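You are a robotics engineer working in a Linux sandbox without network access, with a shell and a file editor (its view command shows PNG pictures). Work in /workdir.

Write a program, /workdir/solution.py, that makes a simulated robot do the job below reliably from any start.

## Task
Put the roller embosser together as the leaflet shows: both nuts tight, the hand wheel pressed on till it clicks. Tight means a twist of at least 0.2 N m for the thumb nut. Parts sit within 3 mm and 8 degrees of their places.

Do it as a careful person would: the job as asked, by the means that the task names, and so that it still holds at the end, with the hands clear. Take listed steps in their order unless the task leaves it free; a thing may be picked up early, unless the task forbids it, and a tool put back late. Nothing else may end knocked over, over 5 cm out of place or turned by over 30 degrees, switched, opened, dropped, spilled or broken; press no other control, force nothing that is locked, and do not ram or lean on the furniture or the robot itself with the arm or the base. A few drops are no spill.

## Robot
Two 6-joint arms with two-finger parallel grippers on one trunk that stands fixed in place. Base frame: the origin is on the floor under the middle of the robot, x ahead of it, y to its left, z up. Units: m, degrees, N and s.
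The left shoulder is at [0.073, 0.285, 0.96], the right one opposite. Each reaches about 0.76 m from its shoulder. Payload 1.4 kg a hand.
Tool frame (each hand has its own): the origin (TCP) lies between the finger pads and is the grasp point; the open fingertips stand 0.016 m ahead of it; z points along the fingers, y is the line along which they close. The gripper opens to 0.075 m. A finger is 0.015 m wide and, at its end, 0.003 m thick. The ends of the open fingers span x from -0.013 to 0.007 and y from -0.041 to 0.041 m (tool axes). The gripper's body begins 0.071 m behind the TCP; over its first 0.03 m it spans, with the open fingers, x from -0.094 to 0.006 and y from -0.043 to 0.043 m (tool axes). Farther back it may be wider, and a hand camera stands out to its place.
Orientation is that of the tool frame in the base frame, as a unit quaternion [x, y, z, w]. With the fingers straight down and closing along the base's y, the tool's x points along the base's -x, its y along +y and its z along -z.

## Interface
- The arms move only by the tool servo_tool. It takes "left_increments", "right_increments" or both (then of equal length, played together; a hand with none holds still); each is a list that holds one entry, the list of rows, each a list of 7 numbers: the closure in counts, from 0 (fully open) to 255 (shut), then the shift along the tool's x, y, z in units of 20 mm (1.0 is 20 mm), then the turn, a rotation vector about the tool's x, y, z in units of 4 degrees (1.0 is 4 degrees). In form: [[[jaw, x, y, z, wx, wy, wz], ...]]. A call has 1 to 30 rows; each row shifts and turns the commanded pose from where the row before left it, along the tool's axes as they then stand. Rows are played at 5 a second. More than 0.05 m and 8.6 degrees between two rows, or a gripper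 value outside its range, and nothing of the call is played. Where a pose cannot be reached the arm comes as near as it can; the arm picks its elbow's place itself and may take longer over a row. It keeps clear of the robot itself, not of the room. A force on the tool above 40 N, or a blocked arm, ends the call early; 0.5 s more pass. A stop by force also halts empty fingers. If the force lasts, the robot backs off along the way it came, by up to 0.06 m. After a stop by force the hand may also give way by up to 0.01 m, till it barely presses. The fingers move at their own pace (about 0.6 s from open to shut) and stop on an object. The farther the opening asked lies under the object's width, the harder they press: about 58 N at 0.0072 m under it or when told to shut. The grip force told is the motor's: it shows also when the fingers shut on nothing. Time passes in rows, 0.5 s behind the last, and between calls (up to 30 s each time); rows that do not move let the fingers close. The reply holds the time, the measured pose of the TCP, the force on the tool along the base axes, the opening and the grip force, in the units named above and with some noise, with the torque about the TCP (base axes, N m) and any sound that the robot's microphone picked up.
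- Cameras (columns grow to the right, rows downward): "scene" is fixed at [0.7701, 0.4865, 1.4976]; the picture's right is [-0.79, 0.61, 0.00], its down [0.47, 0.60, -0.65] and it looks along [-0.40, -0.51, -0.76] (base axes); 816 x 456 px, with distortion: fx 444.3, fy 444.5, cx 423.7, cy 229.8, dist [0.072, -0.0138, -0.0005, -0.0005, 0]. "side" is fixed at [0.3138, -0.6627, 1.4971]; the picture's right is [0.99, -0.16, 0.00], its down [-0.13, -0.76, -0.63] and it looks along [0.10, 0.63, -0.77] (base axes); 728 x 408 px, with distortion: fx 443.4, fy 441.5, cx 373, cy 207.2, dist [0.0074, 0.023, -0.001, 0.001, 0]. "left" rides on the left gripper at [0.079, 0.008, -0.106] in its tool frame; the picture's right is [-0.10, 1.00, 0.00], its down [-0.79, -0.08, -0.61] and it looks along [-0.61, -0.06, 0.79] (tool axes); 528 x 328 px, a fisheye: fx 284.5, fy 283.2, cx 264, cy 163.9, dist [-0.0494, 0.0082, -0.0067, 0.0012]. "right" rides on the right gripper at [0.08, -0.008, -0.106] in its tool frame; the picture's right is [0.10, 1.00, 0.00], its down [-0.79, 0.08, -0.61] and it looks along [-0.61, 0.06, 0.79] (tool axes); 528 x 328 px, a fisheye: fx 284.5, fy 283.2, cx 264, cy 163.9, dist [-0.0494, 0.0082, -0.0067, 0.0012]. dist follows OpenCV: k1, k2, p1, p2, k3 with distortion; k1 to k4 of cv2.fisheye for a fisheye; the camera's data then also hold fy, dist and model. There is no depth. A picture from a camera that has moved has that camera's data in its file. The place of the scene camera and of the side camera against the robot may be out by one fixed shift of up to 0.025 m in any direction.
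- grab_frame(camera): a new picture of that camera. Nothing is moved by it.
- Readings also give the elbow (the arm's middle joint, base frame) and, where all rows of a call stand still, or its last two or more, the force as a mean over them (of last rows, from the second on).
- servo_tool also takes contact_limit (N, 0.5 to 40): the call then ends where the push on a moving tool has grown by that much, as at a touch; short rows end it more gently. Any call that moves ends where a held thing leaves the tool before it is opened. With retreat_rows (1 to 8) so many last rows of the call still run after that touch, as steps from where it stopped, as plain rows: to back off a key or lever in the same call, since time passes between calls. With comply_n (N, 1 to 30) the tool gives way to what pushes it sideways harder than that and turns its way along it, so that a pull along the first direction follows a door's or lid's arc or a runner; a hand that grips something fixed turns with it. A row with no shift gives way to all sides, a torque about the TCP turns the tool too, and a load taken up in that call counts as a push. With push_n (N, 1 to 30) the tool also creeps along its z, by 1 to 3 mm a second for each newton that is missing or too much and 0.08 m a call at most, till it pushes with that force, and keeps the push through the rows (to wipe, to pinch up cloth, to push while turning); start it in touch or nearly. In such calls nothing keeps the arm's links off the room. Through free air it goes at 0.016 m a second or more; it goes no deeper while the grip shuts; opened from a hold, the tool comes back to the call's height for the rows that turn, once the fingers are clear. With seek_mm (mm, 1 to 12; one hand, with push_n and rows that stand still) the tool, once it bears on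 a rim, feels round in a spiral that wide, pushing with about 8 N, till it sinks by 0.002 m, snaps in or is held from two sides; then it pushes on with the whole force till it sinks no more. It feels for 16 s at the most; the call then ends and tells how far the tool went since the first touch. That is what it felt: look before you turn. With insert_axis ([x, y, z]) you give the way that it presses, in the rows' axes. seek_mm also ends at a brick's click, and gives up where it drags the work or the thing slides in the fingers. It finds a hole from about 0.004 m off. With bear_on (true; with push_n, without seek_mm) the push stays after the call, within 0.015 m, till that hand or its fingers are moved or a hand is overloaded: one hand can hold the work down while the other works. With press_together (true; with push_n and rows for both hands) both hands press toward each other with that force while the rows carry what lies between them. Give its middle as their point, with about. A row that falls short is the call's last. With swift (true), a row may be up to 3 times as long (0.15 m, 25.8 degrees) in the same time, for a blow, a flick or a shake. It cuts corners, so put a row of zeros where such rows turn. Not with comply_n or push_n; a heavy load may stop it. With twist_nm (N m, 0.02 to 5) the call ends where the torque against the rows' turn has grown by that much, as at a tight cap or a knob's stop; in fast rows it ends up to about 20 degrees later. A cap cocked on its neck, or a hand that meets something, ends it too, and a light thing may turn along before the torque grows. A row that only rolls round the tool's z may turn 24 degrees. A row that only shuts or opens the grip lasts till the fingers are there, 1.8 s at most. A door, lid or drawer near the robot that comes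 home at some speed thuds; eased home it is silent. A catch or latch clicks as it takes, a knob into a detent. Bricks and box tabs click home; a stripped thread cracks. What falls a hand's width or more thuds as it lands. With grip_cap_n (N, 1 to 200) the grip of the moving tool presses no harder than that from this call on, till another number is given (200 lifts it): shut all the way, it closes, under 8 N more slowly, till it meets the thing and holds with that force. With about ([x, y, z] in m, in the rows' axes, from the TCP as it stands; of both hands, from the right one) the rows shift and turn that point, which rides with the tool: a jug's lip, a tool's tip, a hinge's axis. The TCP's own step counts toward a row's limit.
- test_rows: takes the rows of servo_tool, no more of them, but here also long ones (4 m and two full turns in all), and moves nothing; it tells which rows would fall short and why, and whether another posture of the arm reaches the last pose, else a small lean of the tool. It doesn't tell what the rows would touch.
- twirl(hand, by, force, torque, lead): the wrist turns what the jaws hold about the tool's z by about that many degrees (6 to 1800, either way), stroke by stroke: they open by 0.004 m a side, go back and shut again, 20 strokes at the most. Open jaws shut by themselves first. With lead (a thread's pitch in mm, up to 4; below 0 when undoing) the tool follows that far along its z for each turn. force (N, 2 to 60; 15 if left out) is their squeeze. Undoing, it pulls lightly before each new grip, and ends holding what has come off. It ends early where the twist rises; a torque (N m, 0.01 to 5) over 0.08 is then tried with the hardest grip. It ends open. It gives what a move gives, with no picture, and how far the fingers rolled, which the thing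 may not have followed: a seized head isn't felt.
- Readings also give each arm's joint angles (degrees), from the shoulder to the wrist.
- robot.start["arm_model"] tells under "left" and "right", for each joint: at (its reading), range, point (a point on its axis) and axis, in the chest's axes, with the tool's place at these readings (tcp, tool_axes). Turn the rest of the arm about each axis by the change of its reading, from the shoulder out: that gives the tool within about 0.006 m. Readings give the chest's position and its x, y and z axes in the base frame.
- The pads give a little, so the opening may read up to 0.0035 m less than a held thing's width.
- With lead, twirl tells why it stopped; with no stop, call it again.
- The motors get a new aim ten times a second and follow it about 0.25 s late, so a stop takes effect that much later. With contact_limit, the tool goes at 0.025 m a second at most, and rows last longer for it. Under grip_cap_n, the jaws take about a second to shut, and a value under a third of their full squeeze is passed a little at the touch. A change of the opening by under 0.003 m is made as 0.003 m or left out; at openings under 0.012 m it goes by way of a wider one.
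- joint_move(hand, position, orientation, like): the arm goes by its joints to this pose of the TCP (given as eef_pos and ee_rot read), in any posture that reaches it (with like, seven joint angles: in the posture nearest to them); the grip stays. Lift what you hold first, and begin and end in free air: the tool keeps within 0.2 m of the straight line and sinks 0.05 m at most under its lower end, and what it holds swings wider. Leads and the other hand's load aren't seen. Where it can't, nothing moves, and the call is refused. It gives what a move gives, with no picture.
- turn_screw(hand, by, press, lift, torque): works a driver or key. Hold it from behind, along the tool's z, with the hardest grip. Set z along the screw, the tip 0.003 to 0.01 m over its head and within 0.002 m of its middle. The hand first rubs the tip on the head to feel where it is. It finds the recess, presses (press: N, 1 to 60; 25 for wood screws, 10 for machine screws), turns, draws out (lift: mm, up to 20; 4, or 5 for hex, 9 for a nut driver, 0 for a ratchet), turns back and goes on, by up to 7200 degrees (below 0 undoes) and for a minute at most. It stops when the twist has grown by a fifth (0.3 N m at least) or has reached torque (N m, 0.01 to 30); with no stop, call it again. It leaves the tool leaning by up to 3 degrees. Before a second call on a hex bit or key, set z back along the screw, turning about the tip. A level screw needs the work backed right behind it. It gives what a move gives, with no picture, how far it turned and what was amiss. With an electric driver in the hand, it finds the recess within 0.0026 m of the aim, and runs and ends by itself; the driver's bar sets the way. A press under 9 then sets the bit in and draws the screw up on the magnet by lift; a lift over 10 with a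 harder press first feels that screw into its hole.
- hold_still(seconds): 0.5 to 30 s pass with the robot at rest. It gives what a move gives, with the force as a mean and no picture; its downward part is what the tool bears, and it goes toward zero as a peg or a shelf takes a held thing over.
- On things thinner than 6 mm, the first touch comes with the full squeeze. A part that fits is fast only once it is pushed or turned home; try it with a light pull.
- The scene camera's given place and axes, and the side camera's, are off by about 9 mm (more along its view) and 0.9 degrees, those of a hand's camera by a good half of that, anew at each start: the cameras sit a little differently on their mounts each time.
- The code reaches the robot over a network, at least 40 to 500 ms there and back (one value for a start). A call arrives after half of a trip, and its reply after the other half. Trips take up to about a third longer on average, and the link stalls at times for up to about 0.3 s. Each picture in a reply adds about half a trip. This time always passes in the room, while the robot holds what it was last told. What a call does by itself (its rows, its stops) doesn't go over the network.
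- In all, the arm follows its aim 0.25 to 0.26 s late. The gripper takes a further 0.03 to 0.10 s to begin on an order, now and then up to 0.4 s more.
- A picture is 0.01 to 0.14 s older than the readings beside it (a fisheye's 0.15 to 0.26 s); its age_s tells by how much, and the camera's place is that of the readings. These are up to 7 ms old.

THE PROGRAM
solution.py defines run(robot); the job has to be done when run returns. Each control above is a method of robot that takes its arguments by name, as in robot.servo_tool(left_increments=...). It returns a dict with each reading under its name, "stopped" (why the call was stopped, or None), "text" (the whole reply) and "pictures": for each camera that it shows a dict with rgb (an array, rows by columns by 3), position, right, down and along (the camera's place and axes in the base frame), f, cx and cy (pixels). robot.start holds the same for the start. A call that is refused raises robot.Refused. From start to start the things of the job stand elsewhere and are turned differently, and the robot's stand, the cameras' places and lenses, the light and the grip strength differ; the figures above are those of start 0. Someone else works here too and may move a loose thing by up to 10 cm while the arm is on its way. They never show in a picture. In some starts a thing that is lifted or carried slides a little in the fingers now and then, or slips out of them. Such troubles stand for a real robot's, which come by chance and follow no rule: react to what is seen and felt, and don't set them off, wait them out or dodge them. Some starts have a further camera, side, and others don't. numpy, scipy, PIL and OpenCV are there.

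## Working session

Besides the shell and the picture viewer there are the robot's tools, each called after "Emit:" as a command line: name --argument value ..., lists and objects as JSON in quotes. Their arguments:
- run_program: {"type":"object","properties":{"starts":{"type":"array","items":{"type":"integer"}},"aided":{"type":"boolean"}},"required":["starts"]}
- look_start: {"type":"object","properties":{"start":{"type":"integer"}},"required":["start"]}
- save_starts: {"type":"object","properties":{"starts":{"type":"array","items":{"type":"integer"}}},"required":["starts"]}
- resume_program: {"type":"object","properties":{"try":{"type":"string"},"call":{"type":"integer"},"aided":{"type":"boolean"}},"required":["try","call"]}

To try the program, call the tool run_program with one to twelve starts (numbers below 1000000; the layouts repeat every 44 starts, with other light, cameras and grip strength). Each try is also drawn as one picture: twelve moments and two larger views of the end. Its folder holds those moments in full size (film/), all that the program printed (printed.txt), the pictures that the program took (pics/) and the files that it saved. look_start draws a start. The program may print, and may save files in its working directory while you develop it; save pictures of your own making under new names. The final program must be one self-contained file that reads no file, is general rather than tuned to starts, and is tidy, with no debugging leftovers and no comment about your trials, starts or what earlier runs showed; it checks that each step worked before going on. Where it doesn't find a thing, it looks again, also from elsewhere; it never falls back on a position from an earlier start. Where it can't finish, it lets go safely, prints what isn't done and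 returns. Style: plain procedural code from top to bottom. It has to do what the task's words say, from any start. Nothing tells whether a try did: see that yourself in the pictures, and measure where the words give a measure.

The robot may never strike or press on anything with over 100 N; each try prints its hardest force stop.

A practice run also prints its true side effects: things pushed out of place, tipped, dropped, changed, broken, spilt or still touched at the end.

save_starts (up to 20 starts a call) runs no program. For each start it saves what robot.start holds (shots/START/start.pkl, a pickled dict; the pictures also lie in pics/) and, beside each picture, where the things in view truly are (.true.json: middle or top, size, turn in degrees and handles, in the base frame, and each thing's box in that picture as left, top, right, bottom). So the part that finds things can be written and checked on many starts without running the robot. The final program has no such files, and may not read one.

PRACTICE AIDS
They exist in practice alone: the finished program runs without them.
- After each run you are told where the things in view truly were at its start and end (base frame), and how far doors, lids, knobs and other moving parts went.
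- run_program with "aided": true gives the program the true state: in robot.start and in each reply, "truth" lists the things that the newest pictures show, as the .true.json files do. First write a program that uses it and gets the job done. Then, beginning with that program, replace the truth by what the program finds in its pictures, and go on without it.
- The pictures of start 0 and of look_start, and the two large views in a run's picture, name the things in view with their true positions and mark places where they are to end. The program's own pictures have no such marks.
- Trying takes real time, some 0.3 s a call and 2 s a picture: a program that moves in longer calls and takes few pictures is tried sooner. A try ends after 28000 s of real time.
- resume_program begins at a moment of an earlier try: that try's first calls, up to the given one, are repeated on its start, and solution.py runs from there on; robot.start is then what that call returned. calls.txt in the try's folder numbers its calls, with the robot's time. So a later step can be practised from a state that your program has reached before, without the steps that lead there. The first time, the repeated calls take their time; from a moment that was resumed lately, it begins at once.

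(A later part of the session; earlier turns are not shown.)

View /workdir/scratch/v.png

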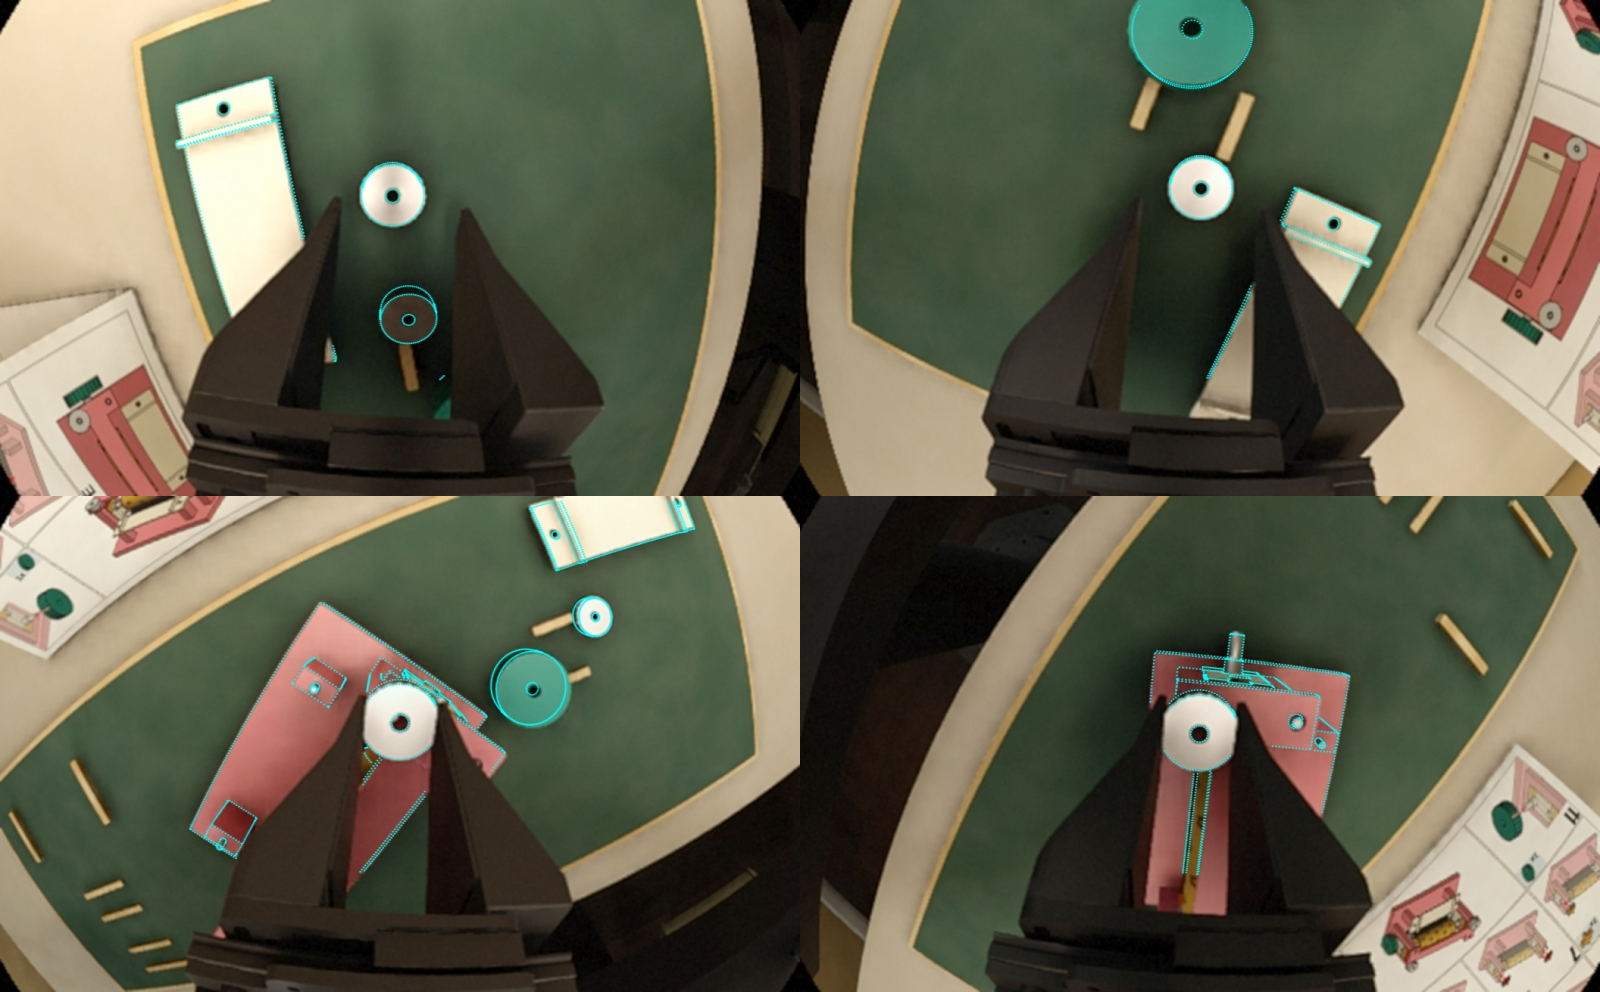

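```bash
cd /workdir; grep -v '   r[0-9]' runs/041_start704/log.txt | grep -v ' lag \|stops so far\|SAVED\|  fit \|CHECK' | cut -c1-175 | head -150
```

```text
[26] SURVEY t=58 fra63 bri60 rub42 flo46 fee65 whe66 pad53 pad55 hal55 hal51 hal52 hal53 dou55 nut85 nut78 dou45 missing []
[28] look F0.59 [ 0.82  0.35 -0.04]
[28] DRAG right 28 0.06 [-49.87  -3.39  -0.     0.     0.   -92.91]
[38] dragged, short by [-3.86  6.7  -0.    0.13 -0.11  0.91]
[40] fit_frame True [ 2.78  0.27 -0.01  0.01 -0.01 -0.31]
[40] FRAME AT [414.63 -26.38 746.21] 120.78156436890788 t=86
[40] ==== SEAT 0 lower half bearing t=86
[40] PLAN half t=86 cpu 0.3 right cost 19 moves 1 rise 8.6 open 33 w 19 skew 0
[42] hover True 0.65 [ 0.31  0.24  0.47  0.    0.   -0.38] match 0.68 beyond [-3.8  -0.17 -2.27 -0.14  0.52  0.05]
[46] take True w 18.2 [ 0.62  0.    0.32  0.   -0.09  0.  ]
[48] look F0.65 [0.67 0.5  0.06] P0.53/399 slip [-1.32  0.02  1.22  0.24 -0.06 -0.29] at [ 0.57 -1.15 85.71  0.39  0.12  0.27] true []
[52]   enter 71.0 -> 69.0
[56]   slide_down 8.6 -> 3.0
[56]   home True [ 0.62 -0.8   2.97]
[58] put_in True
[60] look F0.54 [ 0.15  0.42 -0.04]
[60] ==== SEAT 1 lower half bearing t=113
[60] PLAN half t=113 cpu 0.2 right cost 15 moves 1 rise 7.0 open 33 w 19 skew 0
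[62] hover True 0.61 [ 0.16 -0.05  0.12  0.    0.01 -0.15] match 0.67 beyond [ 0.2  -1.1  -0.32 -0.21  0.21  0.01]
[68] take True w 18.2 [ 0.13  0.   -0.95  0.   -0.05  0.  ]
[70] look F0.61 [-0.72  1.47  0.18] P0.49/404 slip [ 0.5   0.03  0.97 -0.25  0.01 -0.03] at [-4.6   2.19 81.85 -4.42 -0.98 -0.58] true []
[73] look F0.61 [ 1.66  1.82 -0.04] P0.48/404 slip [ 0.09 -0.08  1.51  0.13  0.29  0.39] at [ 0.76 -0.31 78.97 -0.75 -0.05 -0.32] true [(array([ 0.8,  0.5, 79. ]), 2)]
[78]   enter 71.0 -> 67.8
[82]   slide_down 7.0 -> 5.7
[82]   home True [-0.66  0.66  5.75]
[84] put_in True
[86] look F0.62 [-0.75 -2.17 -0.04]
[86] ==== SEAT 2 rubber roller t=152
[86] PLAN rubber t=152 cpu 0.3 left cost 15 moves 1 rise 0.0 open 44 w 30 skew 0
[89] hover True 0.48 [ 0.17 -0.07 -0.14 -0.01  0.    0.41] match 0.64 beyond [-0.48  0.61 -0.31  0.09  0.08  0.13]
[94] take True w 29.3 [-0.24  0.   -0.79  0.   -0.13  0.  ]
[96] look F0.62 [-1.31 -2.26 -0.06] P0.60/612 slip [-1.56 -0.12  1.83  0.    1.61  0.04] at [ 1.14 -2.07 74.19  0.38 -2.07  0.57] true [(array([10.6, -1.7, 75. ]), 89)]
[100] look F0.65 [-0.09 -0.83 -0.11] P0.51/617 slip [-1.28 -0.11  1.54  0.01  2.19  0.15] at [-0.18 -0.85 25.26 -0.18  0.04 -0.09] true [(array([ 8.9, -0.7, 25. ]), 92)]
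[105]   enter 5.0 -> 3.0
[107]   slide_down 0.0 -> 1.7
[107]   home True [ 0.17 -0.89  1.68]
[109] put_in True
[111] look F0.61 [ 0.72  1.25 -0.08]
[111] ==== SEAT 3 double bearing t=192
[111] PLAN double t=192 cpu 0.1 right cost 4 moves 1 rise 0.5 open 33 w 19 skew 0
[114] hover True 0.53 [ 0.03  0.27 -0.2  -0.    0.   -0.81] match 0.68 beyond [ 0.19 -0.56 -0.14 -0.04  0.06 -0.13]
[121] take True w 18.6 [0.1  0.   0.12 0.   0.17 0.  ]
[123] look F0.63 [2.11 1.17 0.34] P0.56/497 slip [-0.08 -0.03  2.04  0.   -1.03 -0.03] at [ 0.27  3.37 67.06 -0.38 -0.07 -0.25] true [(array([-0.1,  2.6, 65. ]), 1)]
[128]   enter 57.0 -> 53.1
[132]   slide_down 0.5 -> 0.9
[132]   slip_past_collar 0.5 -> 0.9
[132]   home True [-0.5   0.93  0.89]
[134] put_in True
[136] look F0.51 [-1.2  -0.36 -0.22]
[136] ==== SEAT 4 double bearing t=226
[136] PLAN double t=226 cpu 0.6 right cost 62 moves 1 rise 0.0 open 38 w 19 skew 12
[138] hover True 0.72 [ 2.05 -0.65  1.18 -5.38  6.71 -3.13] match 0.82 beyond [-5.53 -0.02 -3.85 -0.16  0.5   0.33]
[146] take False w 38.0 False
[146] PLAN double t=242 cpu 1.9 right cost 107 moves 1 rise 0.0 open 40 w 19 skew 34
[148] hover True 0.63 [ 0.77  0.13 -0.71 -0.25 -0.95  0.06] match 0.77 beyond [-4.27 -1.7  -4.42 -0.24  0.64  0.08]
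[155] take True w 18.2 [6.33 0.   1.55 0.   1.35 0.  ]
[157] look F0.61 [-0.48  0.09 -0.2 ] P0.62/545 slip [ 1.42  0.01  3.53  0.07  0.09 -0.7 ] at [ 0.82 -3.01 71.08 -0.11  0.75  0.54] true [(array([ 0.3, -6.2, 70. ]), 7)]
[164]   enter 57.0 -> 57.0
[167] look F0.60 [-0.2  -0.22 -0.11] P0.65/576 slip [ 1.78 -0.07  3.11  0.25  0.19 -0.59] at [-1.7   6.36 62.03  1.61  0.24  0.1 ] true [(array([-1.8,  2. , 61. ]), 6)]
[175]   enter 57.0 -> 64.8
[178] look F0.61 [ 0.52 -0.58 -0.06] P0.59/521 slip [ 1.67  0.06  3.29 -0.19  0.18 -0.89] at [-1.68  5.19 62.69  1.57  0.14  0.71] true [(array([-2.3,  1.1, 61. ]), 6)]
[185]   enter 60.0 -> 57.3
[189]   slide_down 0.0 -> 55.5
[189]   home False [ 3.56 -2.17 55.54]
[192] look F0.63 [ 0.8   0.35 -0.35] P0.62/522 slip [ 2.09  0.02  3.12 -0.16 -0.6  -0.62] at [ 0.54  0.37 57.4  -0.58 -0.88  0.52] true [(array([ 1.3, -4.5, 57. ]), 7)]
[199]   enter 57.3 -> 57.3
[202] look F0.61 [0.54 0.36 0.07] P0.66/529 slip [ 1.48  0.02  3.58  0.05  0.12 -0.71] at [ 1.71 -1.89 66.32  0.4  -0.14  0.12] true [(array([ 1.6, -5.9, 66. ]), 7)]
[211]   enter 57.3 -> 56.4
[214] look F0.61 [-0.82  1.05 -0.03] P0.67/575 slip [ 1.58 -0.05  3.42  0.22  0.18 -0.49] at [-1.15  1.94 65.83  0.67 -0.21 -0.16] true [(array([-1.3, -3. , 65. ]), 7)]
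[223]   enter 57.0 -> 57.1
[226] look F0.61 [ 0.42 -0.58 -0.13] P0.63/578 slip [ 1.72 -0.05  3.3   0.24  0.07 -0.61] at [ 0.94  5.77 61.69  1.28  0.07  0.55] true [(array([ 1.3,  1.3, 60. ]), 6)]
[235]   enter 57.1 -> 57.2
[238] look F0.62 [-0.05  0.38 -0.  ] P0.63/581 slip [ 2.08 -0.05  3.01  0.21 -0.34 -0.44] at [-1.17  4.51 63.41  0.65  0.01 -0.15] true [(array([-1.1, -0.7, 63. ]), 6)]
[247]   enter 57.2 -> 56.1
[250] look F0.62 [ 0.28  0.42 -0.06] P0.63/549 slip [ 1.93 -0.05  2.9   0.14  0.21 -0.42] at [-1.11  3.55 64.19  1.56 -0.08  0.15] true [(array([-0.5,  0.1, 63. ]), 6)]
[258]   enter 57.0 -> 64.8
[261] look F0.60 [ 0.58 -0.61 -0.07] P0.63/534 slip [ 1.73  0.04  3.12 -0.04  0.17 -0.57] at [-0.26  7.12 61.82  1.81  0.34  0.47] true [(array([ 0.1,  3.2, 61. ]), 6)]
[271]   enter 60.0 -> 64.4
[274] look F0.60 [-0.92  0.56  0.12] P0.64/574 slip [ 1.37 -0.01  3.64  0.16  0.15 -0.54] at [-2.58  7.95 59.75  2.52  0.76 -0.07] true [(array([-2. ,  5.6, 59. ]), 5)]
[284]   enter 60.0 -> 61.5
[287] look F0.60 [-0.14  0.3   0.02] P0.64/577 slip [ 1.84 -0.05  3.03  0.25  0.14 -0.54] at [-1.4   6.51 64.11  1.57  0.58  0.06] true [(array([-1.3,  2.9, 63. ]), 6)]
[293]   enter 60.0 -> 57.6
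[297]   slide_down 0.0 -> 56.1
[297]   home False [ 2.77 -2.37 56.05]
[300] look F0.60 [ 1.73 -0.29 -0.23] P0.63/548 slip [ 1.38 -0.06  3.59  0.35  0.1  -0.85] at [ 3.26 -0.35 57.62  0.17 -0.18  0.69] true [(array([ 2.8, -4.1, 57. ]), 7)]
[306]   enter 57.6 -> 57.6
[309] look F0.59 [-0.91  0.79 -0.  ] P0.65/524 slip [ 1.35  0.    3.68  0.09  0.18 -0.41] at [-2.42 -0.83 67.38  0.36 -0.17 -0.14] true [(array([-3. , -4.2, 66. ]), 7)]
[317]   enter 57.6 -> 57.1
[320] look F0.61 [ 0.56 -0.47 -0.1 ] P0.58/521 slip [ 1.64  0.09  3.24 -0.32  0.07 -0.72] at [ 0.54  5.2  63.71  1.02  0.07  0.77] true [(array([ 0.,  1., 63.]), 6)]
[329]   enter 57.1 -> 56.6
[332] look F0.61 [-0.25  0.7  -0.07] P0.62/490 slip [ 1.81 -0.01  3.03  0.03  0.11 -0.38] at [-4.24  3.26 60.54  1.38  0.26 -0.67] true [(array([-4.1, -0.1, 60. ]), 6)]
[339]   enter 57.0 -> 64.6
[341] put_in False
[341] SET DOWN
[352] fit_frame True [-1.13 -1.18  0.    0.   -0.    0.31]
[354] look F0.59 [1.06 1.01 0.16]
[354] DRAG right 5 0.012 [-9.44 19.35 -0.   -0.    0.    1.97]
[359] dragged, short by [-9.44 19.35 -0.   -0.    0.    1.97]
[361] fit_frame True [-1.04 -1.02  0.    0.    0.   -0.17]
[363] look F0.59 [1.21 1.05 0.24]
[363] DRAG right 5 0.012 [-9.61 19.32 -0.   -0.    0.    1.9 ]
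[368] dragged, short by [-9.61 19.32 -0.   -0.    0.    1.9 ]
[370] fit_frame True [-1.13 -1.01  0.   -0.    0.   -0.25]
[372] look F0.60 [1.18 0.77 0.2 ]
[372] DRAG right 5 0.012 [-9.66 19.56 -0.    0.    0.    1.95]
[377] dragged, short by [-9.66 19.56 -0.    0.    0.    1.95]
[379] fit_frame True [-1.16 -0.82  0.    0.    0.   -0.18]
[381] look F0.61 [0.86 0.89 0.23]
[381] DRAG right 5 0.012 [-9.37 19.49 -0.   -0.    0.    1.9 ]
[386] dragged, short by [-9.37 19.49 -0.   -0.    0.    1.9 ]
[388] fit_frame True [-0.84 -0.95 -0.    0.   -0.   -0.26]
[390] look F0.61 [0.92 0.65 0.14]
[390] DRAG right 5 0.012 [-9.45 19.79 -0.   -0.    0.    2.01]
[395] dragged, short by [-9.45 19.79 -0.   -0.    0.    2.01]
[397] fit_frame True [-0.97 -0.58  0.   -0.    0.   -0.13]
[399] look F0.60 [0.44 0.76 0.19]
[399] DRAG right 5 0.012 [-8.93 19.61 -0.   -0.    0.    1.95]
[404] dragged, short by [-8.93 19.61 -0.   -0.    0.    1.95]
[406] fit_frame True [-0.45 -0.81  0.    0.    0.   -0.17]
[408] look F0.60 [0.71 1.19 0.14]
[408] DRAG right 5 0.012 [-9.18 19.23 -0.    0.    0.    1.99]
[413] dragged, short by [-9.18 19.23 -0.    0.    0.    1.99]
[415] fit_frame True [-0.66 -1.01  0.   -0.    0.   -0.17]
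[415] FRAME AT [416.55 -24.2  746.23] 119.84155113044801 t=581
[415] PLAN double t=581 cpu 1.7 right cost 113 moves 2 rise 0.0 open 45 w 19 skew 27
[417] hover True 0.62 [ 11.06  -0.92 -10.21  87.11  23.46 -12.06] match 0.71 beyond [-6.74  0.12 -5.59 -0.23  0.7   0.3 ]
[417] PLAN double t=587 cpu 4.0 right cost 178 moves 2 rise 6.1 open 58 w 32 skew 27
[419] hover True 0.53 [-0.07 -2.26 -0.46 -0.    0.   -1.04] match 0.75 beyond [-7.75 -1.32 -4.86 -0.14  0.72 -0.17]
[427] take False w 57.8 False
[427] PLAN double t=606 cpu 3.6 right cost 206 moves 2 rise 3.4 open 53 w 32 skew 34
[429] hover False 0.18 [ -0.74  -6.42   6.47 -23.52  87.79 -23.98] match 0.32 beyond [ 0.66  1.56 -0.11 -0.62  0.06  0.62]
[429] FORGET double [ 675.47 -295.74  753.74]
[429] SEARCH double [ 0.68 -0.3   0.75] t=611
[433] SEARCHED double 0 t=616 [(array([ 692., -276.,  748.]), 90)] true [(array([ 693., -271.,  749.]), 90)]
[433] PLAN double t=616 cpu 3.6 right cost 179 moves 2 rise 3.4 open 58 w 32 skew 27
[435] hover True 0.61 [ 1.68  0.34 -0.03 -0.    0.   -0.68] match 0.83 beyond [-3.74 -1.69 -4.07 -0.26  0.5   0.25]
[442] take True w 30.8 [ 1.23  0.   -1.4   0.    0.48  0.  ]
[442] SET DOWN
[450] PLAN double t=647 cpu 0.1 right cost 6 moves 1 rise 0.5 open 33 w 19 skew 0
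[452] hover True 0.73 [ 3.73  1.91  0.57  0.   -0.    5.29] match 0.70 beyond [-1.32 -1.28 -0.66 -0.03  0.33  0.08]
[459] take True w 18.6 [ 0.59  0.   -0.57  0.    0.03  0.  ]
[461] look F0.59 [1.37 1.14 0.01] P0.54/506 slip [-0.56  0.15  0.49  0.   -0.48 -0.05] at [  0.69   2.91  77.15 -10.36  -2.63  -0.09] true [(array([ 1. ,  2.7, 76. ]), 10)]
[464] look F0.58 [ 1.81  1.45 -0.04] P0.54/497 slip [-0.4   0.09  0.38 -0.1  -0.47 -0.28] at [-1.02  3.95 59.42 -1.13 -0.07  0.14] true [(array([-0.8,  3.7, 58. ]), 1)]
[473]   enter 57.0 -> 58.4
[476] look F0.57 [0.26 1.45 0.13] P0.60/506 slip [-0.47  0.08  0.49  0.12 -0.53  0.02] at [-1.   -1.99 68.84 -2.91 -0.63 -0.38] true [(array([-0.7, -2.1, 67. ]), 3)]
[491]   enter 58.4 -> 57.0
[494] look F0.63 [-0.46 -0.21  0.15] P0.57/506 slip [-0.43  0.12  0.34  0.1  -0.58 -0.  ] at [  4.73 -16.72  90.65  -7.46  -1.95  -0.1 ] true []
[497] look F0.59 [ 0.31  0.65 -0.03] P0.58/504 slip [-0.45  0.08  0.37  0.19 -0.58  0.  ] at [ 1.67 -6.88 79.1  -5.18 -1.18 -0.09] true [(array([ 2.2, -7.2, 77. ]), 5)]
[500] look F0.58 [-0.09  0.05 -0.02] P0.58/503 slip [-0.42  0.09  0.43  0.18 -0.57  0.03] at [ 0.93 -4.02 74.63 -4.44 -1.   -0.04] true [(array([ 1.4, -4.5, 73. ]), 4)]
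[510]   enter 57.0 -> 57.5
```

```bash
cd /workdir; grep -v '   r[0-9]' runs/041_start704/log.txt | grep -v ' lag \|stops so far\|SAVED\|  fit \|CHECK' | cut -c1-175 | tail -n +151 | head -130
```

```text
[513] look F0.62 [-1.27 -1.04  0.15] P0.58/506 slip [-0.4   0.11  0.37  0.1  -0.48  0.02] at [  4.44 -10.97  94.25  -6.61  -1.86   0.04] true []
[516] look F0.59 [ 1.02  0.76 -0.15] P0.55/505 slip [-0.72  0.22  0.74  0.   -0.52 -0.  ] at [ 3.13 -6.99 86.28 -5.69 -1.85  0.09] true []
[519] look F0.61 [ 1.07  0.21 -0.08] P0.56/506 slip [-0.52  0.16  0.51  0.03 -0.41  0.02] at [  3.84 -11.53  89.63  -6.87  -2.03   0.11] true []
[535]   enter 57.5 -> 63.6
[538] look F0.61 [-2.22 -1.47  0.19] P0.59/506 slip [-0.48  0.1   0.46  0.18 -0.47  0.09] at [  3.38 -15.03 102.3   -8.55  -1.83  -0.04] true []
[541] look F0.58 [ 1.37  1.6  -0.19] P0.60/506 slip [-0.42  0.1   0.4   0.06 -0.5  -0.05] at [ 1.27 -3.83 78.45 -4.51 -1.28  0.11] true [(array([ 1.9, -3.6, 77. ]), 4)]
[544] look F0.60 [0.08 0.67 0.14] P0.56/505 slip [-0.33  0.11  0.36  0.13 -0.13  0.07] at [  3.38 -10.21  93.18  -6.73  -1.85  -0.48] true []
[554]   enter 60.0 -> 57.9
[559]   slide_down 0.5 -> 55.8
[559]   home False [ 2.37 -3.45 55.77]
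[562] look F0.61 [-0.76 -1.92 -0.13] P0.56/504 slip [-0.44  0.12  0.39  0.1  -0.41 -0.04] at [ 2.07 -2.38 83.12 -6.3  -1.23  0.57] true []
[565] look F0.59 [ 1.47  0.43 -0.12] P0.55/502 slip [-0.53  0.11  0.57  0.11 -0.51  0.05] at [ 2.88 -3.66 77.6  -4.34 -1.23  0.64] true [(array([ 3.3, -3.2, 76. ]), 4)]
[568] look F0.61 [ 0.57  0.38 -0.07] P0.59/506 slip [-0.37  0.08  0.37  0.11 -0.44  0.04] at [-1.25 -4.53 81.59 -4.38 -1.52 -0.04] true []
[581]   enter 57.9 -> 64.3
[584] look F0.60 [-2.1  -0.22  0.21] P0.59/506 slip [-0.15  0.06  0.23  0.12 -0.06  0.09] at [-0.02 -2.35 97.76 -6.61 -1.58 -0.13] true []
[587] look F0.62 [0.4  0.62 0.01] P0.59/506 slip [-0.5   0.12  0.49  0.17 -0.46 -0.06] at [ 0.38 -3.55 86.32 -5.15 -0.82 -0.01] true []
[590] look F0.62 [ 0.25  0.08 -0.01] P0.60/509 slip [-0.32  0.11  0.34  0.06 -0.37 -0.12] at [ 0.44 -3.56 83.51 -5.02 -0.92  0.07] true []
[597]   enter 60.0 -> 57.7
[603]   slide_down 0.5 -> 58.7
[603]   home False [ 4.21 -5.34 58.72]
[606] look F0.58 [-0.44 -1.86 -0.05] P0.60/506 slip [-0.42  0.11  0.47  0.11 -0.53 -0.02] at [-2.69 14.32 83.79 -4.52 -0.87  0.52] true []
[609] look F0.59 [ 0.64  0.23 -0.16] P0.61/506 slip [-0.35  0.08  0.37  0.08 -0.49 -0.02] at [-0.07  7.97 82.84 -2.76 -0.75  0.68] true []
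[612] look F0.57 [ 0.68  0.49 -0.01] P0.60/504 slip [-0.39  0.06  0.42  0.13 -0.53  0.12] at [ 0.16  4.53 85.67 -3.66 -1.35  0.35] true []
[628]   enter 57.7 -> 63.9
[631] look F0.59 [-2.91 -0.96  0.22] P0.60/488 slip [-0.4   0.04  0.45  0.26 -0.44  0.2 ] at [-4.66  9.42 71.27 -6.97 -0.77 -1.89] true [(array([-3.6,  8.8, 70. ]), 7)]
[634] look F0.59 [0.44 0.88 0.03] P0.59/507 slip [-0.26  0.05  0.38 -0.06 -0.3  -0.  ] at [-6.05 24.06 93.3  -1.14  0.88 -0.24] true []
[637] look F0.58 [ 0.78  0.06 -0.1 ] P0.60/506 slip [-0.34  0.06  0.39  0.06 -0.52  0.03] at [-2.62 16.02 98.28 -3.09  0.57  0.52] true []
[645]   enter 60.0 -> 104.6
[648] look F0.62 [ 1.03  0.47 -0.07] P0.57/502 slip [-0.38  0.05  0.42  0.41 -0.49  0.2 ] at [ -3.13  -2.36 103.56  -6.52  -0.37   0.8 ] true []
[651] look F0.62 [ 0.49 -0.28  0.  ] P0.55/502 slip [-0.42  0.06  0.51  0.33 -0.41  0.33] at [ -1.63  -5.36 102.45  -6.89  -1.18   0.71] true []
[654] look F0.61 [ 0.59  0.61 -0.07] P0.56/502 slip [-0.41  0.07  0.52  0.34 -0.36  0.26] at [-1.42 -7.61 99.56 -6.95 -1.47  0.87] true []
[666]   enter 60.0 -> 63.6
[669] look F0.57 [-2.36 -1.03  0.24] P0.57/501 slip [-0.55  0.13  0.63  0.2  -0.46  0.17] at [ 1.81 16.1  99.9  -6.44 -2.17 -0.  ] true []
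[672] look F0.62 [ 1.31 -0.22 -0.2 ] P0.56/505 slip [-0.51  0.13  0.6   0.07 -0.55  0.11] at [  6.48   0.28 113.2   -6.91  -2.35  -0.31] true []
[675] look F0.61 [ 0.52  0.12 -0.08] P0.59/504 slip [-0.33  0.06  0.33  0.17 -0.5   0.16] at [  7.14  -5.94 117.57  -8.55  -2.6   -0.37] true []
[692]   enter 60.0 -> 60.6
[695] look F0.60 [-1.9   0.18  0.21] P0.61/507 slip [-0.3   0.08  0.37  0.13 -0.36  0.04] at [-0.04 16.19 86.13 -4.65 -0.68 -0.17] true []
[698] look F0.57 [ 1.28 -0.1  -0.16] P0.61/503 slip [-0.28  0.02  0.32  0.22 -0.45  0.19] at [ 2.51  7.91 90.46 -3.57 -0.4  -0.23] true []
[701] look F0.58 [ 0.67  0.09 -0.07] P0.60/502 slip [-0.37  0.02  0.42  0.31 -0.54  0.29] at [ 2.13  6.02 89.52 -4.1  -0.41 -0.29] true []
[715]   enter 60.0 -> 58.1
[718] look F0.57 [-2.36  0.19  0.21] P0.59/506 slip [-0.13  0.07  0.16  0.17 -0.24 -0.09] at [-0.29 19.25 82.21 -4.31 -0.9   0.63] true []
[721] look F0.57 [ 1.21 -0.65 -0.12] P0.59/504 slip [-0.37  0.09  0.47  0.17 -0.42  0.18] at [ 3.2  10.94 88.35 -2.82 -1.23  0.46] true []
[724] look F0.56 [ 0.61  0.15 -0.05] P0.59/507 slip [-0.3   0.08  0.37  0.11 -0.44  0.01] at [ 1.6  12.14 85.91 -2.5  -1.14  0.61] true []
[732]   enter 58.1 -> 91.1
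[735] look F0.58 [-0.54  1.67  0.13] P0.56/502 slip [-0.45  0.09  0.46  0.27 -0.56  0.13] at [-3.08  0.87 94.71 -5.15 -1.76 -0.6 ] true []
[738] look F0.62 [-0.04  0.59  0.06] P0.59/506 slip [-0.21  0.02  0.27  0.29 -0.29  0.2 ] at [-0.21 -2.63 97.96 -5.93 -2.07 -0.62] true []
[741] look F0.60 [-0.07  0.12  0.05] P0.58/503 slip [-0.32  0.05  0.38  0.42 -0.34  0.13] at [  1.06  -4.73 100.22  -6.33  -2.04  -0.56] true []
[755]   enter 60.0 -> 60.3
[758] look F0.62 [-2.07 -3.35  0.17] P0.57/505 slip [-0.36  0.07  0.35  0.1  -0.21 -0.02] at [  6.58 -15.61  61.29 -12.1   -2.49  -1.28] true [(array([  6.6, -15.5,  60. ]), 1
[761] look F0.63 [ 0.01 -1.58 -0.08] P0.60/507 slip [-0.36  0.08  0.37  0.19 -0.39 -0.06] at [  6.27 -16.68  61.26  -7.98  -1.24  -0.99] true [(array([  7. , -16.9,  60. ]), 8
[764] look F0.63 [-0.03 -0.48 -0.02] P0.59/504 slip [-0.4   0.08  0.43  0.26 -0.36  0.06] at [  5.69 -16.7   61.21  -8.06  -1.57  -1.21] true [(array([  6.1, -16.4,  60. ]), 8
[770]   enter 60.0 -> 58.9
[773] look F0.63 [-0.75 -1.03  0.09] P0.55/501 slip [-0.55  0.15  0.67  0.25 -0.53  0.14] at [  3.13 -17.43  60.68  -6.4   -2.38  -1.59] true [(array([  3.4, -17.1,  60. ]), 7
[776] look F0.62 [-0.49 -0.17  0.02] P0.58/499 slip [-0.51  0.08  0.58  0.5  -0.63  0.2 ] at [  2.59 -17.42  60.63  -6.27  -2.08  -1.74] true [(array([  2. , -17.5,  60. ]), 7
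[779] look F0.62 [-0.24  0.2   0.05] P0.57/503 slip [-0.4   0.1   0.43  0.32 -0.41  0.03] at [  2.17 -17.28  60.76  -6.11  -2.15  -2.08] true [(array([  2. , -17.5,  60. ]), 7
[785]   enter 58.9 -> 60.6
[787] put_in False
[787] SET DOWN
[797] fit_frame True [ 0.3   0.58 -0.   -0.    0.   -0.2 ]
[799] look F0.59 [0.49 1.06 0.17]
[799] DRAG right 5 0.012 [-8.43 19.64 -0.   -0.    0.    1.8 ]
[804] dragged, short by [-8.43 19.64 -0.   -0.    0.    1.8 ]
[806] fit_frame True [-0.51 -1.02  0.    0.   -0.   -0.2 ]
[808] look F0.61 [1.04 0.92 0.25]
[808] DRAG right 5 0.012 [-8.95 19.74 -0.   -0.    0.    1.75]
[813] dragged, short by [-8.95 19.74 -0.   -0.    0.    1.75]
[815] fit_frame True [-1.05 -0.88 -0.   -0.    0.   -0.24]
[817] look F0.60 [0.61 1.01 0.21]
[817] DRAG right 5 0.012 [-8.52 19.61 -0.    0.    0.    1.78]
[822] dragged, short by [-8.52 19.61 -0.    0.    0.    1.78]
[824] fit_frame True [-0.57 -1.04 -0.    0.01 -0.   -0.21]
[826] look F0.61 [0.63 0.95 0.2 ]
[826] DRAG right 5 0.012 [-8.58 19.69 -0.    0.    0.    1.79]
[831] dragged, short by [-8.58 19.69 -0.    0.    0.    1.79]
[833] fit_frame True [-0.67 -0.87  0.   -0.    0.   -0.23]
[835] look F0.60 [0.88 0.98 0.22]
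[835] DRAG right 5 0.012 [-8.79 19.59 -0.    0.    0.    1.8 ]
[840] dragged, short by [-8.79 19.59 -0.    0.    0.    1.8 ]
[842] fit_frame True [-0.88 -1.04 -0.   -0.   -0.   -0.18]
[844] look F0.60 [0.9  0.87 0.22]
[844] DRAG right 5 0.012 [-8.81 19.75 -0.    0.    0.    1.75]
[849] dragged, short by [-8.81 19.75 -0.    0.    0.    1.75]
[851] fit_frame True [-0.88 -0.89  0.    0.    0.   -0.25]
[853] look F0.60 [0.7  1.15 0.19]
[853] DRAG right 5 0.012 [-8.63 19.49 -0.    0.    0.    1.81]
[858] dragged, short by [-8.63 19.49 -0.    0.    0.    1.81]
[860] fit_frame True [-0.72 -1.08  0.    0.01  0.   -0.19]
[862] look F0.61 [1.17 0.36 0.18]
[862] DRAG right 5 0.012 [-9.08 20.21 -0.   -0.    0.    1.82]
[867] dragged, short by [-9.08 20.21 -0.   -0.    0.    1.82]
[869] fit_frame True [-1.2  -0.43  0.   -0.    0.   -0.15]
[869] FRAME AT [415.92 -24.59 746.24] 120.02587827303113 t=1131
[869] PLAN double t=1131 cpu 0.1 right cost 21 moves 1 rise 2.4 open 33 w 19 skew 0
[871] hover True 0.65 [-0.37 -1.88  0.16  0.    0.   -1.31] match 0.65 beyond [-0.19 -1.78  0.26 -0.15 -0.04 -0.  ]
[877] take True w 18.2 [ 0.83  0.   -0.42  0.    0.15  0.  ]
[879] look F0.60 [ 1.38  0.73 -0.13] P0.54/555 slip [-0.97  0.38  1.14 -0.38  0.41 -0.27] at [ 1.3   2.94 73.88  0.98 -0.37  0.87] true [(array([ 1. ,  2.7, 72. ]), 0)]
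[886]   enter 57.0 -> 44.9
[889]   slide_down 2.4 -> 3.0
[889]   slip_past_collar 2.4 -> 3.0
[889]   home True [2.21 0.49 3.01]
[891] put_in True
[893] look F0.61 [-0.02  0.56  0.35]
[893] ==== SEAT 5 flower roller t=1164
[893] PLAN flower t=1164 cpu 0.2 left cost 14 moves 1 rise 0.0 open 44 w 30 skew 0
[896] hover True 0.59 [-0.75  0.46  0.88 -0.04  0.    0.22] match 0.75 beyond [-1.17  0.18 -0.12  0.14  0.06  0.13]
[902] take True w 29.3 [-0.24  0.   -1.34  0.   -0.09  0.  ]
[904] look F0.62 [-1.21 -0.95 -0.23] P0.55/549 slip [-0.14  0.12  0.49 -0.    0.92 -0.18] at [ 3.51 -0.01 36.75  0.6  -2.15  0.75] true [(array([ 3.3,  0.2, 36. ]), 89)]
[908] look F0.61 [-0.35 -1.08 -0.05] P0.53/557 slip [-0.63  0.01  0.6   0.    0.15 -0.06] at [-0.72 -0.12 21.1   0.    0.9  -0.16] true [(array([-0.3,  0. , 21. ]), 91)]
[913]   enter 5.0 -> 3.0
[914]   slide_down 0.0 -> -0.5
[914]   home True [-0.6  -0.27 -0.45]
[916] put_in True
[918] look F0.59 [0.39 1.07 0.04]
[918] ==== SEAT 6 upper half bearing t=1202
[918] PLAN half t=1202 cpu 0.2 right cost 10 moves 1 rise 3.0 open 33 w 19 skew 0
[921] hover True 0.64 [ 0.22  0.19  0.48 -0.   -0.01 -0.37] match 0.70 beyond [-0.54 -1.89 -0.19 -0.03  0.18 -0.11]
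[928] take True w 18.2 [1.19 0.   0.92 0.   0.42 0.  ]
[929] STOPPED servo_tool stopped in row 5 (right hand): the held thing left the tool; the commanded pose is now the measured one
[931] FORGET half [ 450.42 -209.3   841.01]
[931] SEARCH half [ 0.45 -0.21  0.75] t=1222
[935] FORGET feed [ 598.78 -274.58  760.43]
[935] SEARCHED half 0 t=1226 [(array([ 432., -279.,  754.]), 0)] true [(array([ 433., -275.,  756.]), 180), (array([441., -98., 780.]), 0), (array([ 457., -179.,  756.]), 180)
[935] PLAN half t=1226 cpu 0.2 right cost 11 moves 1 rise 3.0 open 33 w 19 skew 0
[937] hover True 0.65 [ 0.4   0.66  0.   -0.01 -0.    0.6 ] match 0.62 beyond [-2.3  -2.75 -1.75 -0.33  0.43 -0.17]
[944] take True w 18.2 [-0.53  0.   -2.26  0.   -0.16  0.  ]
[946] look F0.63 [1.7  1.99 0.34] P0.51/287 slip [-1.91  0.12  1.02  0.02  0.14 -0.08] at [-1.16  4.01 38.18  0.54  0.22 -0.41] true [(array([-2. ,  4.4, 38. ]), 180)]
[951]   enter 27.0 -> 23.1
[953]   slide_down 3.0 -> 4.2
[954]   slip_past_collar 3.0 -> 4.4
[954]   home True [-0.62 -0.26  4.43]
```

```bash
cd /workdir; cat src/m_frame.py; awk -F'[][]' '$2>=354 && $2<=360' runs/041_start704/log.txt | cut -c1-200
```

```text
# ---------------------------------------------------------------- sliding the frame to where both hands reach it

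WORK_SPOT, WORK_YAWS = np.array([0.39, 0.0]), (122, 114, 107)
# With its aim this far above the grasp, the soft arm bears a good half of the frame's weight.
EASING = 0.024


def clamp_fits(cell, where, spare):
    """Whether the hand wheel can be pressed with the frame at this pose or that much nearer to the robot."""
    return all(clamp_costs(cell, shift(-nearer) @ where).min() < 20 for nearer in (0, spare))


def working_place(cell):
    """The pose for the frame: near the robot, with room to turn there, and with its back to the right arm."""
    spots = apply(cell["mat"]["pose"], [(x * MM, y * MM, 0) for x in range(-100, 53, 8) for y in range(-128, 129, 16)])
    costs = (((spots[:, :2] - WORK_SPOT) / (0.06, 0.1)) ** 2).sum(1) + 9 * (spots[:, 0] < WORK_SPOT[0] - 0.008)
    for thing in cell["things"] + [cell["rests"]]:
        if thing is not cell["frame"] and not thing["seat"]:
            points = apply(thing["pose"], thing["shape"]["points"][::6])
            room = np.linalg.norm(spots[:, None, :2] - points[:, :2], axis=2).min(1) - np.linalg.norm(BASE_HALF)
            costs += np.minimum((np.maximum(0.05 - room, 0) / 0.025) ** 4, 0.7 if thing["kind"] in SMALL else np.inf)
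    ranked = sorted((cost + 0.02 * (WORK_YAWS[0] - yaw), k, yaw) for k, cost in enumerate(costs) for yaw in WORK_YAWS)
    places = [shift(*spots[k]) @ turn(Z, yaw) for _, k, yaw in ranked[:120]]
    return next((place for spare in (0.015, 0.006) for place in places if clamp_fits(cell, place, spare)), places[0])


def frame_path(start, end):
    """Poses of the frame while it first slides and then turns."""
    step = gap(start, end) * (1, 1, 0, 0, 0, 1)
    slides, turns = int(np.linalg.norm(step[:3]) / 0.009) + 1, int(np.degrees(abs(step[5])) / 4.5) + 1
    shares = [(k / slides, 0) for k in range(slides)] + [(1, k / turns) for k in range(turns)] + [(1, 1)]
    return np.array([nudged(start, step * np.repeat(share, 3)) for share in shares])


def in_the_way(thing, path):
    points = apply(thing["pose"], thing["shape"]["points"][::6])
    gaps = [np.linalg.norm(np.maximum(np.abs(apply(inverse(one), points)[:, :2]) - BASE_HALF, 0), axis=1).min() for one in path]
    return min(gaps) < min(0.02, gaps[0] - 0.003) or gaps[-1] < 0.025


def frame_grasps(cell):
    """Grasps on the frame's tall posts, or on its bridge once that is screwed on, with their widths and openings."""
    frame = [make_thing("frame", np.eye(4))] + [make_thing(thing["kind"], thing["seat"]["pose"]) for thing in cell["things"] if thing["seat"]]
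    found, holds = [], [((x, AXIS_Y + y, 74), closing, width) for x in (-SLOT_X, SLOT_X) for y, closing, width in ((-STUD_Y, X, 12), (STUD_Y, X, 12), (0, Y, 60))]
    if sum(thing["kind"] == "nut" for thing in frame) == 2:
        holds = [((x, AXIS_Y, POST_TOP + 10), Y, 24) for x in (-40, 40)]
    for middle, axis, width in holds:
        for tilt in range(-40, 41, 10):
            for closing in (axis, -axis):
                along = -spin(np.radians(tilt) * closing) @ Z
                tool = pose(np.transpose([np.cross(closing, along), closing, along]), np.array(middle) * MM) @ shift(4 * MM)
                opening = min((width + 22) * MM, 0.075)
                if outer_points(tool[None], [opening])[0, :, 2].min() > 0.052 and needed_rise(tool, opening, frame, -along, 4 * MM) <= 0:
                    found.append((tool, width * MM, opening))
    return found


def plan_drag(cell, path):
    """The arm and grasp that take the frame farthest along its path, and the part of the path that they manage."""
    grasps, choices = frame_grasps(cell), []
    if not grasps:
        return None
    tools = path @ np.array([grasp for grasp, _, _ in grasps])[:, None]
    all_costs = reach_costs(cell, tools.reshape(-1, 4, 4)).reshape(2, len(grasps), -1)
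    for arm, arm_costs in zip(cell["arms"], all_costs):
        for grasp, costs in zip(grasps, arm_costs):
            count = np.argmax(np.r_[costs > 22, True])
            if count:
                choices.append((count - 0.1 * costs[:count].max() - 0.1 * costs[0], count, arm, grasp))
    best = None
    for mark, count, arm, (grasp, width, opening) in sorted(choices, key=lambda choice: -choice[0]):
        if best and mark <= best["mark"]:
            break
        free = next((k for k in range(0, count, 3) if needed_rise(path[k] @ grasp, opening, [STAND, cell["leaflet"]], Z, 0.022) > 0), count + 2) - 2
        if free > 1 and (not best or mark - count + free > best["mark"]):
            best = {"mark": mark - count + free, "path": path[:free], "thing": cell["frame"], "arm": arm, "grasp": grasp,
                    "width": width, "opening": opening, "symmetry": np.eye(4), "skew": np.eye(4)}
    return best


def drag(cell, plan):
    """Takes hold of the frame, lifts that end off the mat, slides it along the planned path and lets it go."""
    arm, frame = plan["arm"], cell["frame"]
    settle_at(cell, arm, grasp_pose(plan) @ shift(z=-0.04), 2 * MM, 1)
    advance(cell, arm, grasp_pose(plan))
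    set_opening(cell, arm, 0.0)
    if grips(arm, plan["width"]):
        in_hand, sag = inverse(tool_now(arm)) @ frame["pose"], gap(arm["read"], arm["aim"])
        tools = [one @ inverse(in_hand) for one in frame_path(frame["pose"], plan["path"][-1])]
        way = [shift(z=EASING) @ nudged(reading_for(arm, tool), sag) for tool in tools]
        moving = play(cell, [(arm, line(arm["aim"], way[0], 0.06) + way + way[-1:])])
        for _ in range(3):
            behind = gap(tool_now(arm) @ in_hand, plan["path"][-1]) * (1, 1, 0, 0, 0, 1)
            if moving and (np.linalg.norm(behind[:2]) > 8 * MM or abs(behind[5]) > np.radians(3)):
                pivot = (arm["aim"] @ in_hand)[:3, 3]
                moving = play(cell, [(arm, line(arm["aim"], nudged(arm["aim"], 0.8 * behind, pivot), 0.05))])
        rested = tool_now(arm) @ in_hand
        move_frame(cell, shift(*rested[:2, 3], frame["pose"][2, 3]) @ turn(Z, heading(rested[:3, 0])))
        play(cell, [(arm, line(arm["aim"], nudged(reading_for(arm, frame["pose"] @ inverse(in_hand)), sag), 0.04))])
    let_go(cell, arm, plan["opening"], -0.05 * tool_now(arm)[:3, 2])


def fit_frame(cell, view, doubt):
    """Fits the frame, which may be so far (m) from where it was. Returns whether the view bears it out."""
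    guess = make_thing("frame", cell["frame"]["pose"], spread_of((doubt, doubt, 0.01 * MM), (0.01, 0.01, 500 * doubt)))
    others = [thing for thing in cell["things"] if thing is not cell["frame"]]
    search_thing([view], guess, others)
    adjust([view], [guess], (5, 4, 3, 3, 2, 2), others)
    if guess["support"] > LEAST_SUPPORT["frame"]:
        move_frame(cell, guess["pose"])
    return guess["support"] > LEAST_SUPPORT["frame"]


def find_frame(cell):
    """Looks at the frame, and searches for it if it isn't there."""
    frame = cell["frame"]
    spot = apply(frame["pose"], 0.04 * Z)
    view = view_of(cell, best_viewer(cell, spot), spot, 0.25)
    align(cell, view, frame)
    if not fit_frame(cell, view, 0.008):
        built = [thing for thing in cell["things"] if thing is frame or thing["seat"]]
        cell["things"] = [thing for thing in cell["things"] if not (thing is frame or thing["seat"])]
        found = the_frame(cell, frame["pose"][:3, 3])
        forget(cell, found)
        cell["things"] += built
        move_frame(cell, found["pose"])


def clear_path(cell, path):
    """Lays aside the small parts that are in the frame's way, also those that turn up there meanwhile."""
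    ghosts, handled = [make_thing("frame", one) for one in path[::-6]], []
    for _ in range(10):
        waiting = [thing for thing in loose_parts(cell) if thing["kind"] in SMALL and in_the_way(thing, path) and not among(thing, handled)]
        if waiting:
            handled.append(waiting[0])
            lay_aside(cell, waiting[0], ghosts)


def bring_frame(cell):
    """Slides and turns the frame to its working place, unless it is there."""
    goal, frame = working_place(cell), cell["frame"]
    for _ in range(8):
        distance, angle = apart(frame["pose"], goal)
        if distance < 0.022 and angle < 7 and clamp_fits(cell, frame["pose"], 0.006):
            return
        path = frame_path(frame["pose"], goal)
        clear_path(cell, path)
        plan = plan_drag(cell, path)
        if not plan:
            return
        arm = plan["arm"]
        park(cell, other_arm(cell, arm))
        arm["asked"] = plan["opening"]
        travel(cell, arm, grasp_pose(plan) @ shift(z=-0.06))
        if look_at_frame(cell, arm)["frame seen"]:
            drag(cell, plan)
        find_frame(cell)
[354] look F0.59 [1.06 1.01 0.16]
[354] DRAG right 5 0.012 [-9.44 19.35 -0.   -0.    0.    1.97]
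[355]        lag [ 2.44  1.8   5.69  0.17 -0.97 -0.28] F [-1.8, -0.3, 0.0] T [-0.05, 0.03, -0.03] w 0.0338 
[356]        lag [ 2.43  2.71  6.56  0.18 -0.98 -0.21] F [0.2, -0.1, 0.3] T [0.02, 0.02, 0.02] w 0.0338 
[357]        lag [ 2.73  2.01  6.26  0.12 -0.75 -0.32] F [-3.37, -1.82, 0.46] T [-0.03, -0.02, 0.03] w 0.0175 
[358]        lag [ 2.83  2.21  4.86  0.18 -0.98 -0.32] F [1.47, 0.57, 0.38] T [0.0, 0.02, 0.0] w 0.0334 
[359]        lag [ 1.33  0.59  0.16 -0.11 -0.33 -0.29] F [7.2, 2.2, 0.8] T [0.02, 0.0, -0.02] w 0.0334 
[359] dragged, short by [-9.44 19.35 -0.   -0.    0.    1.97]
```

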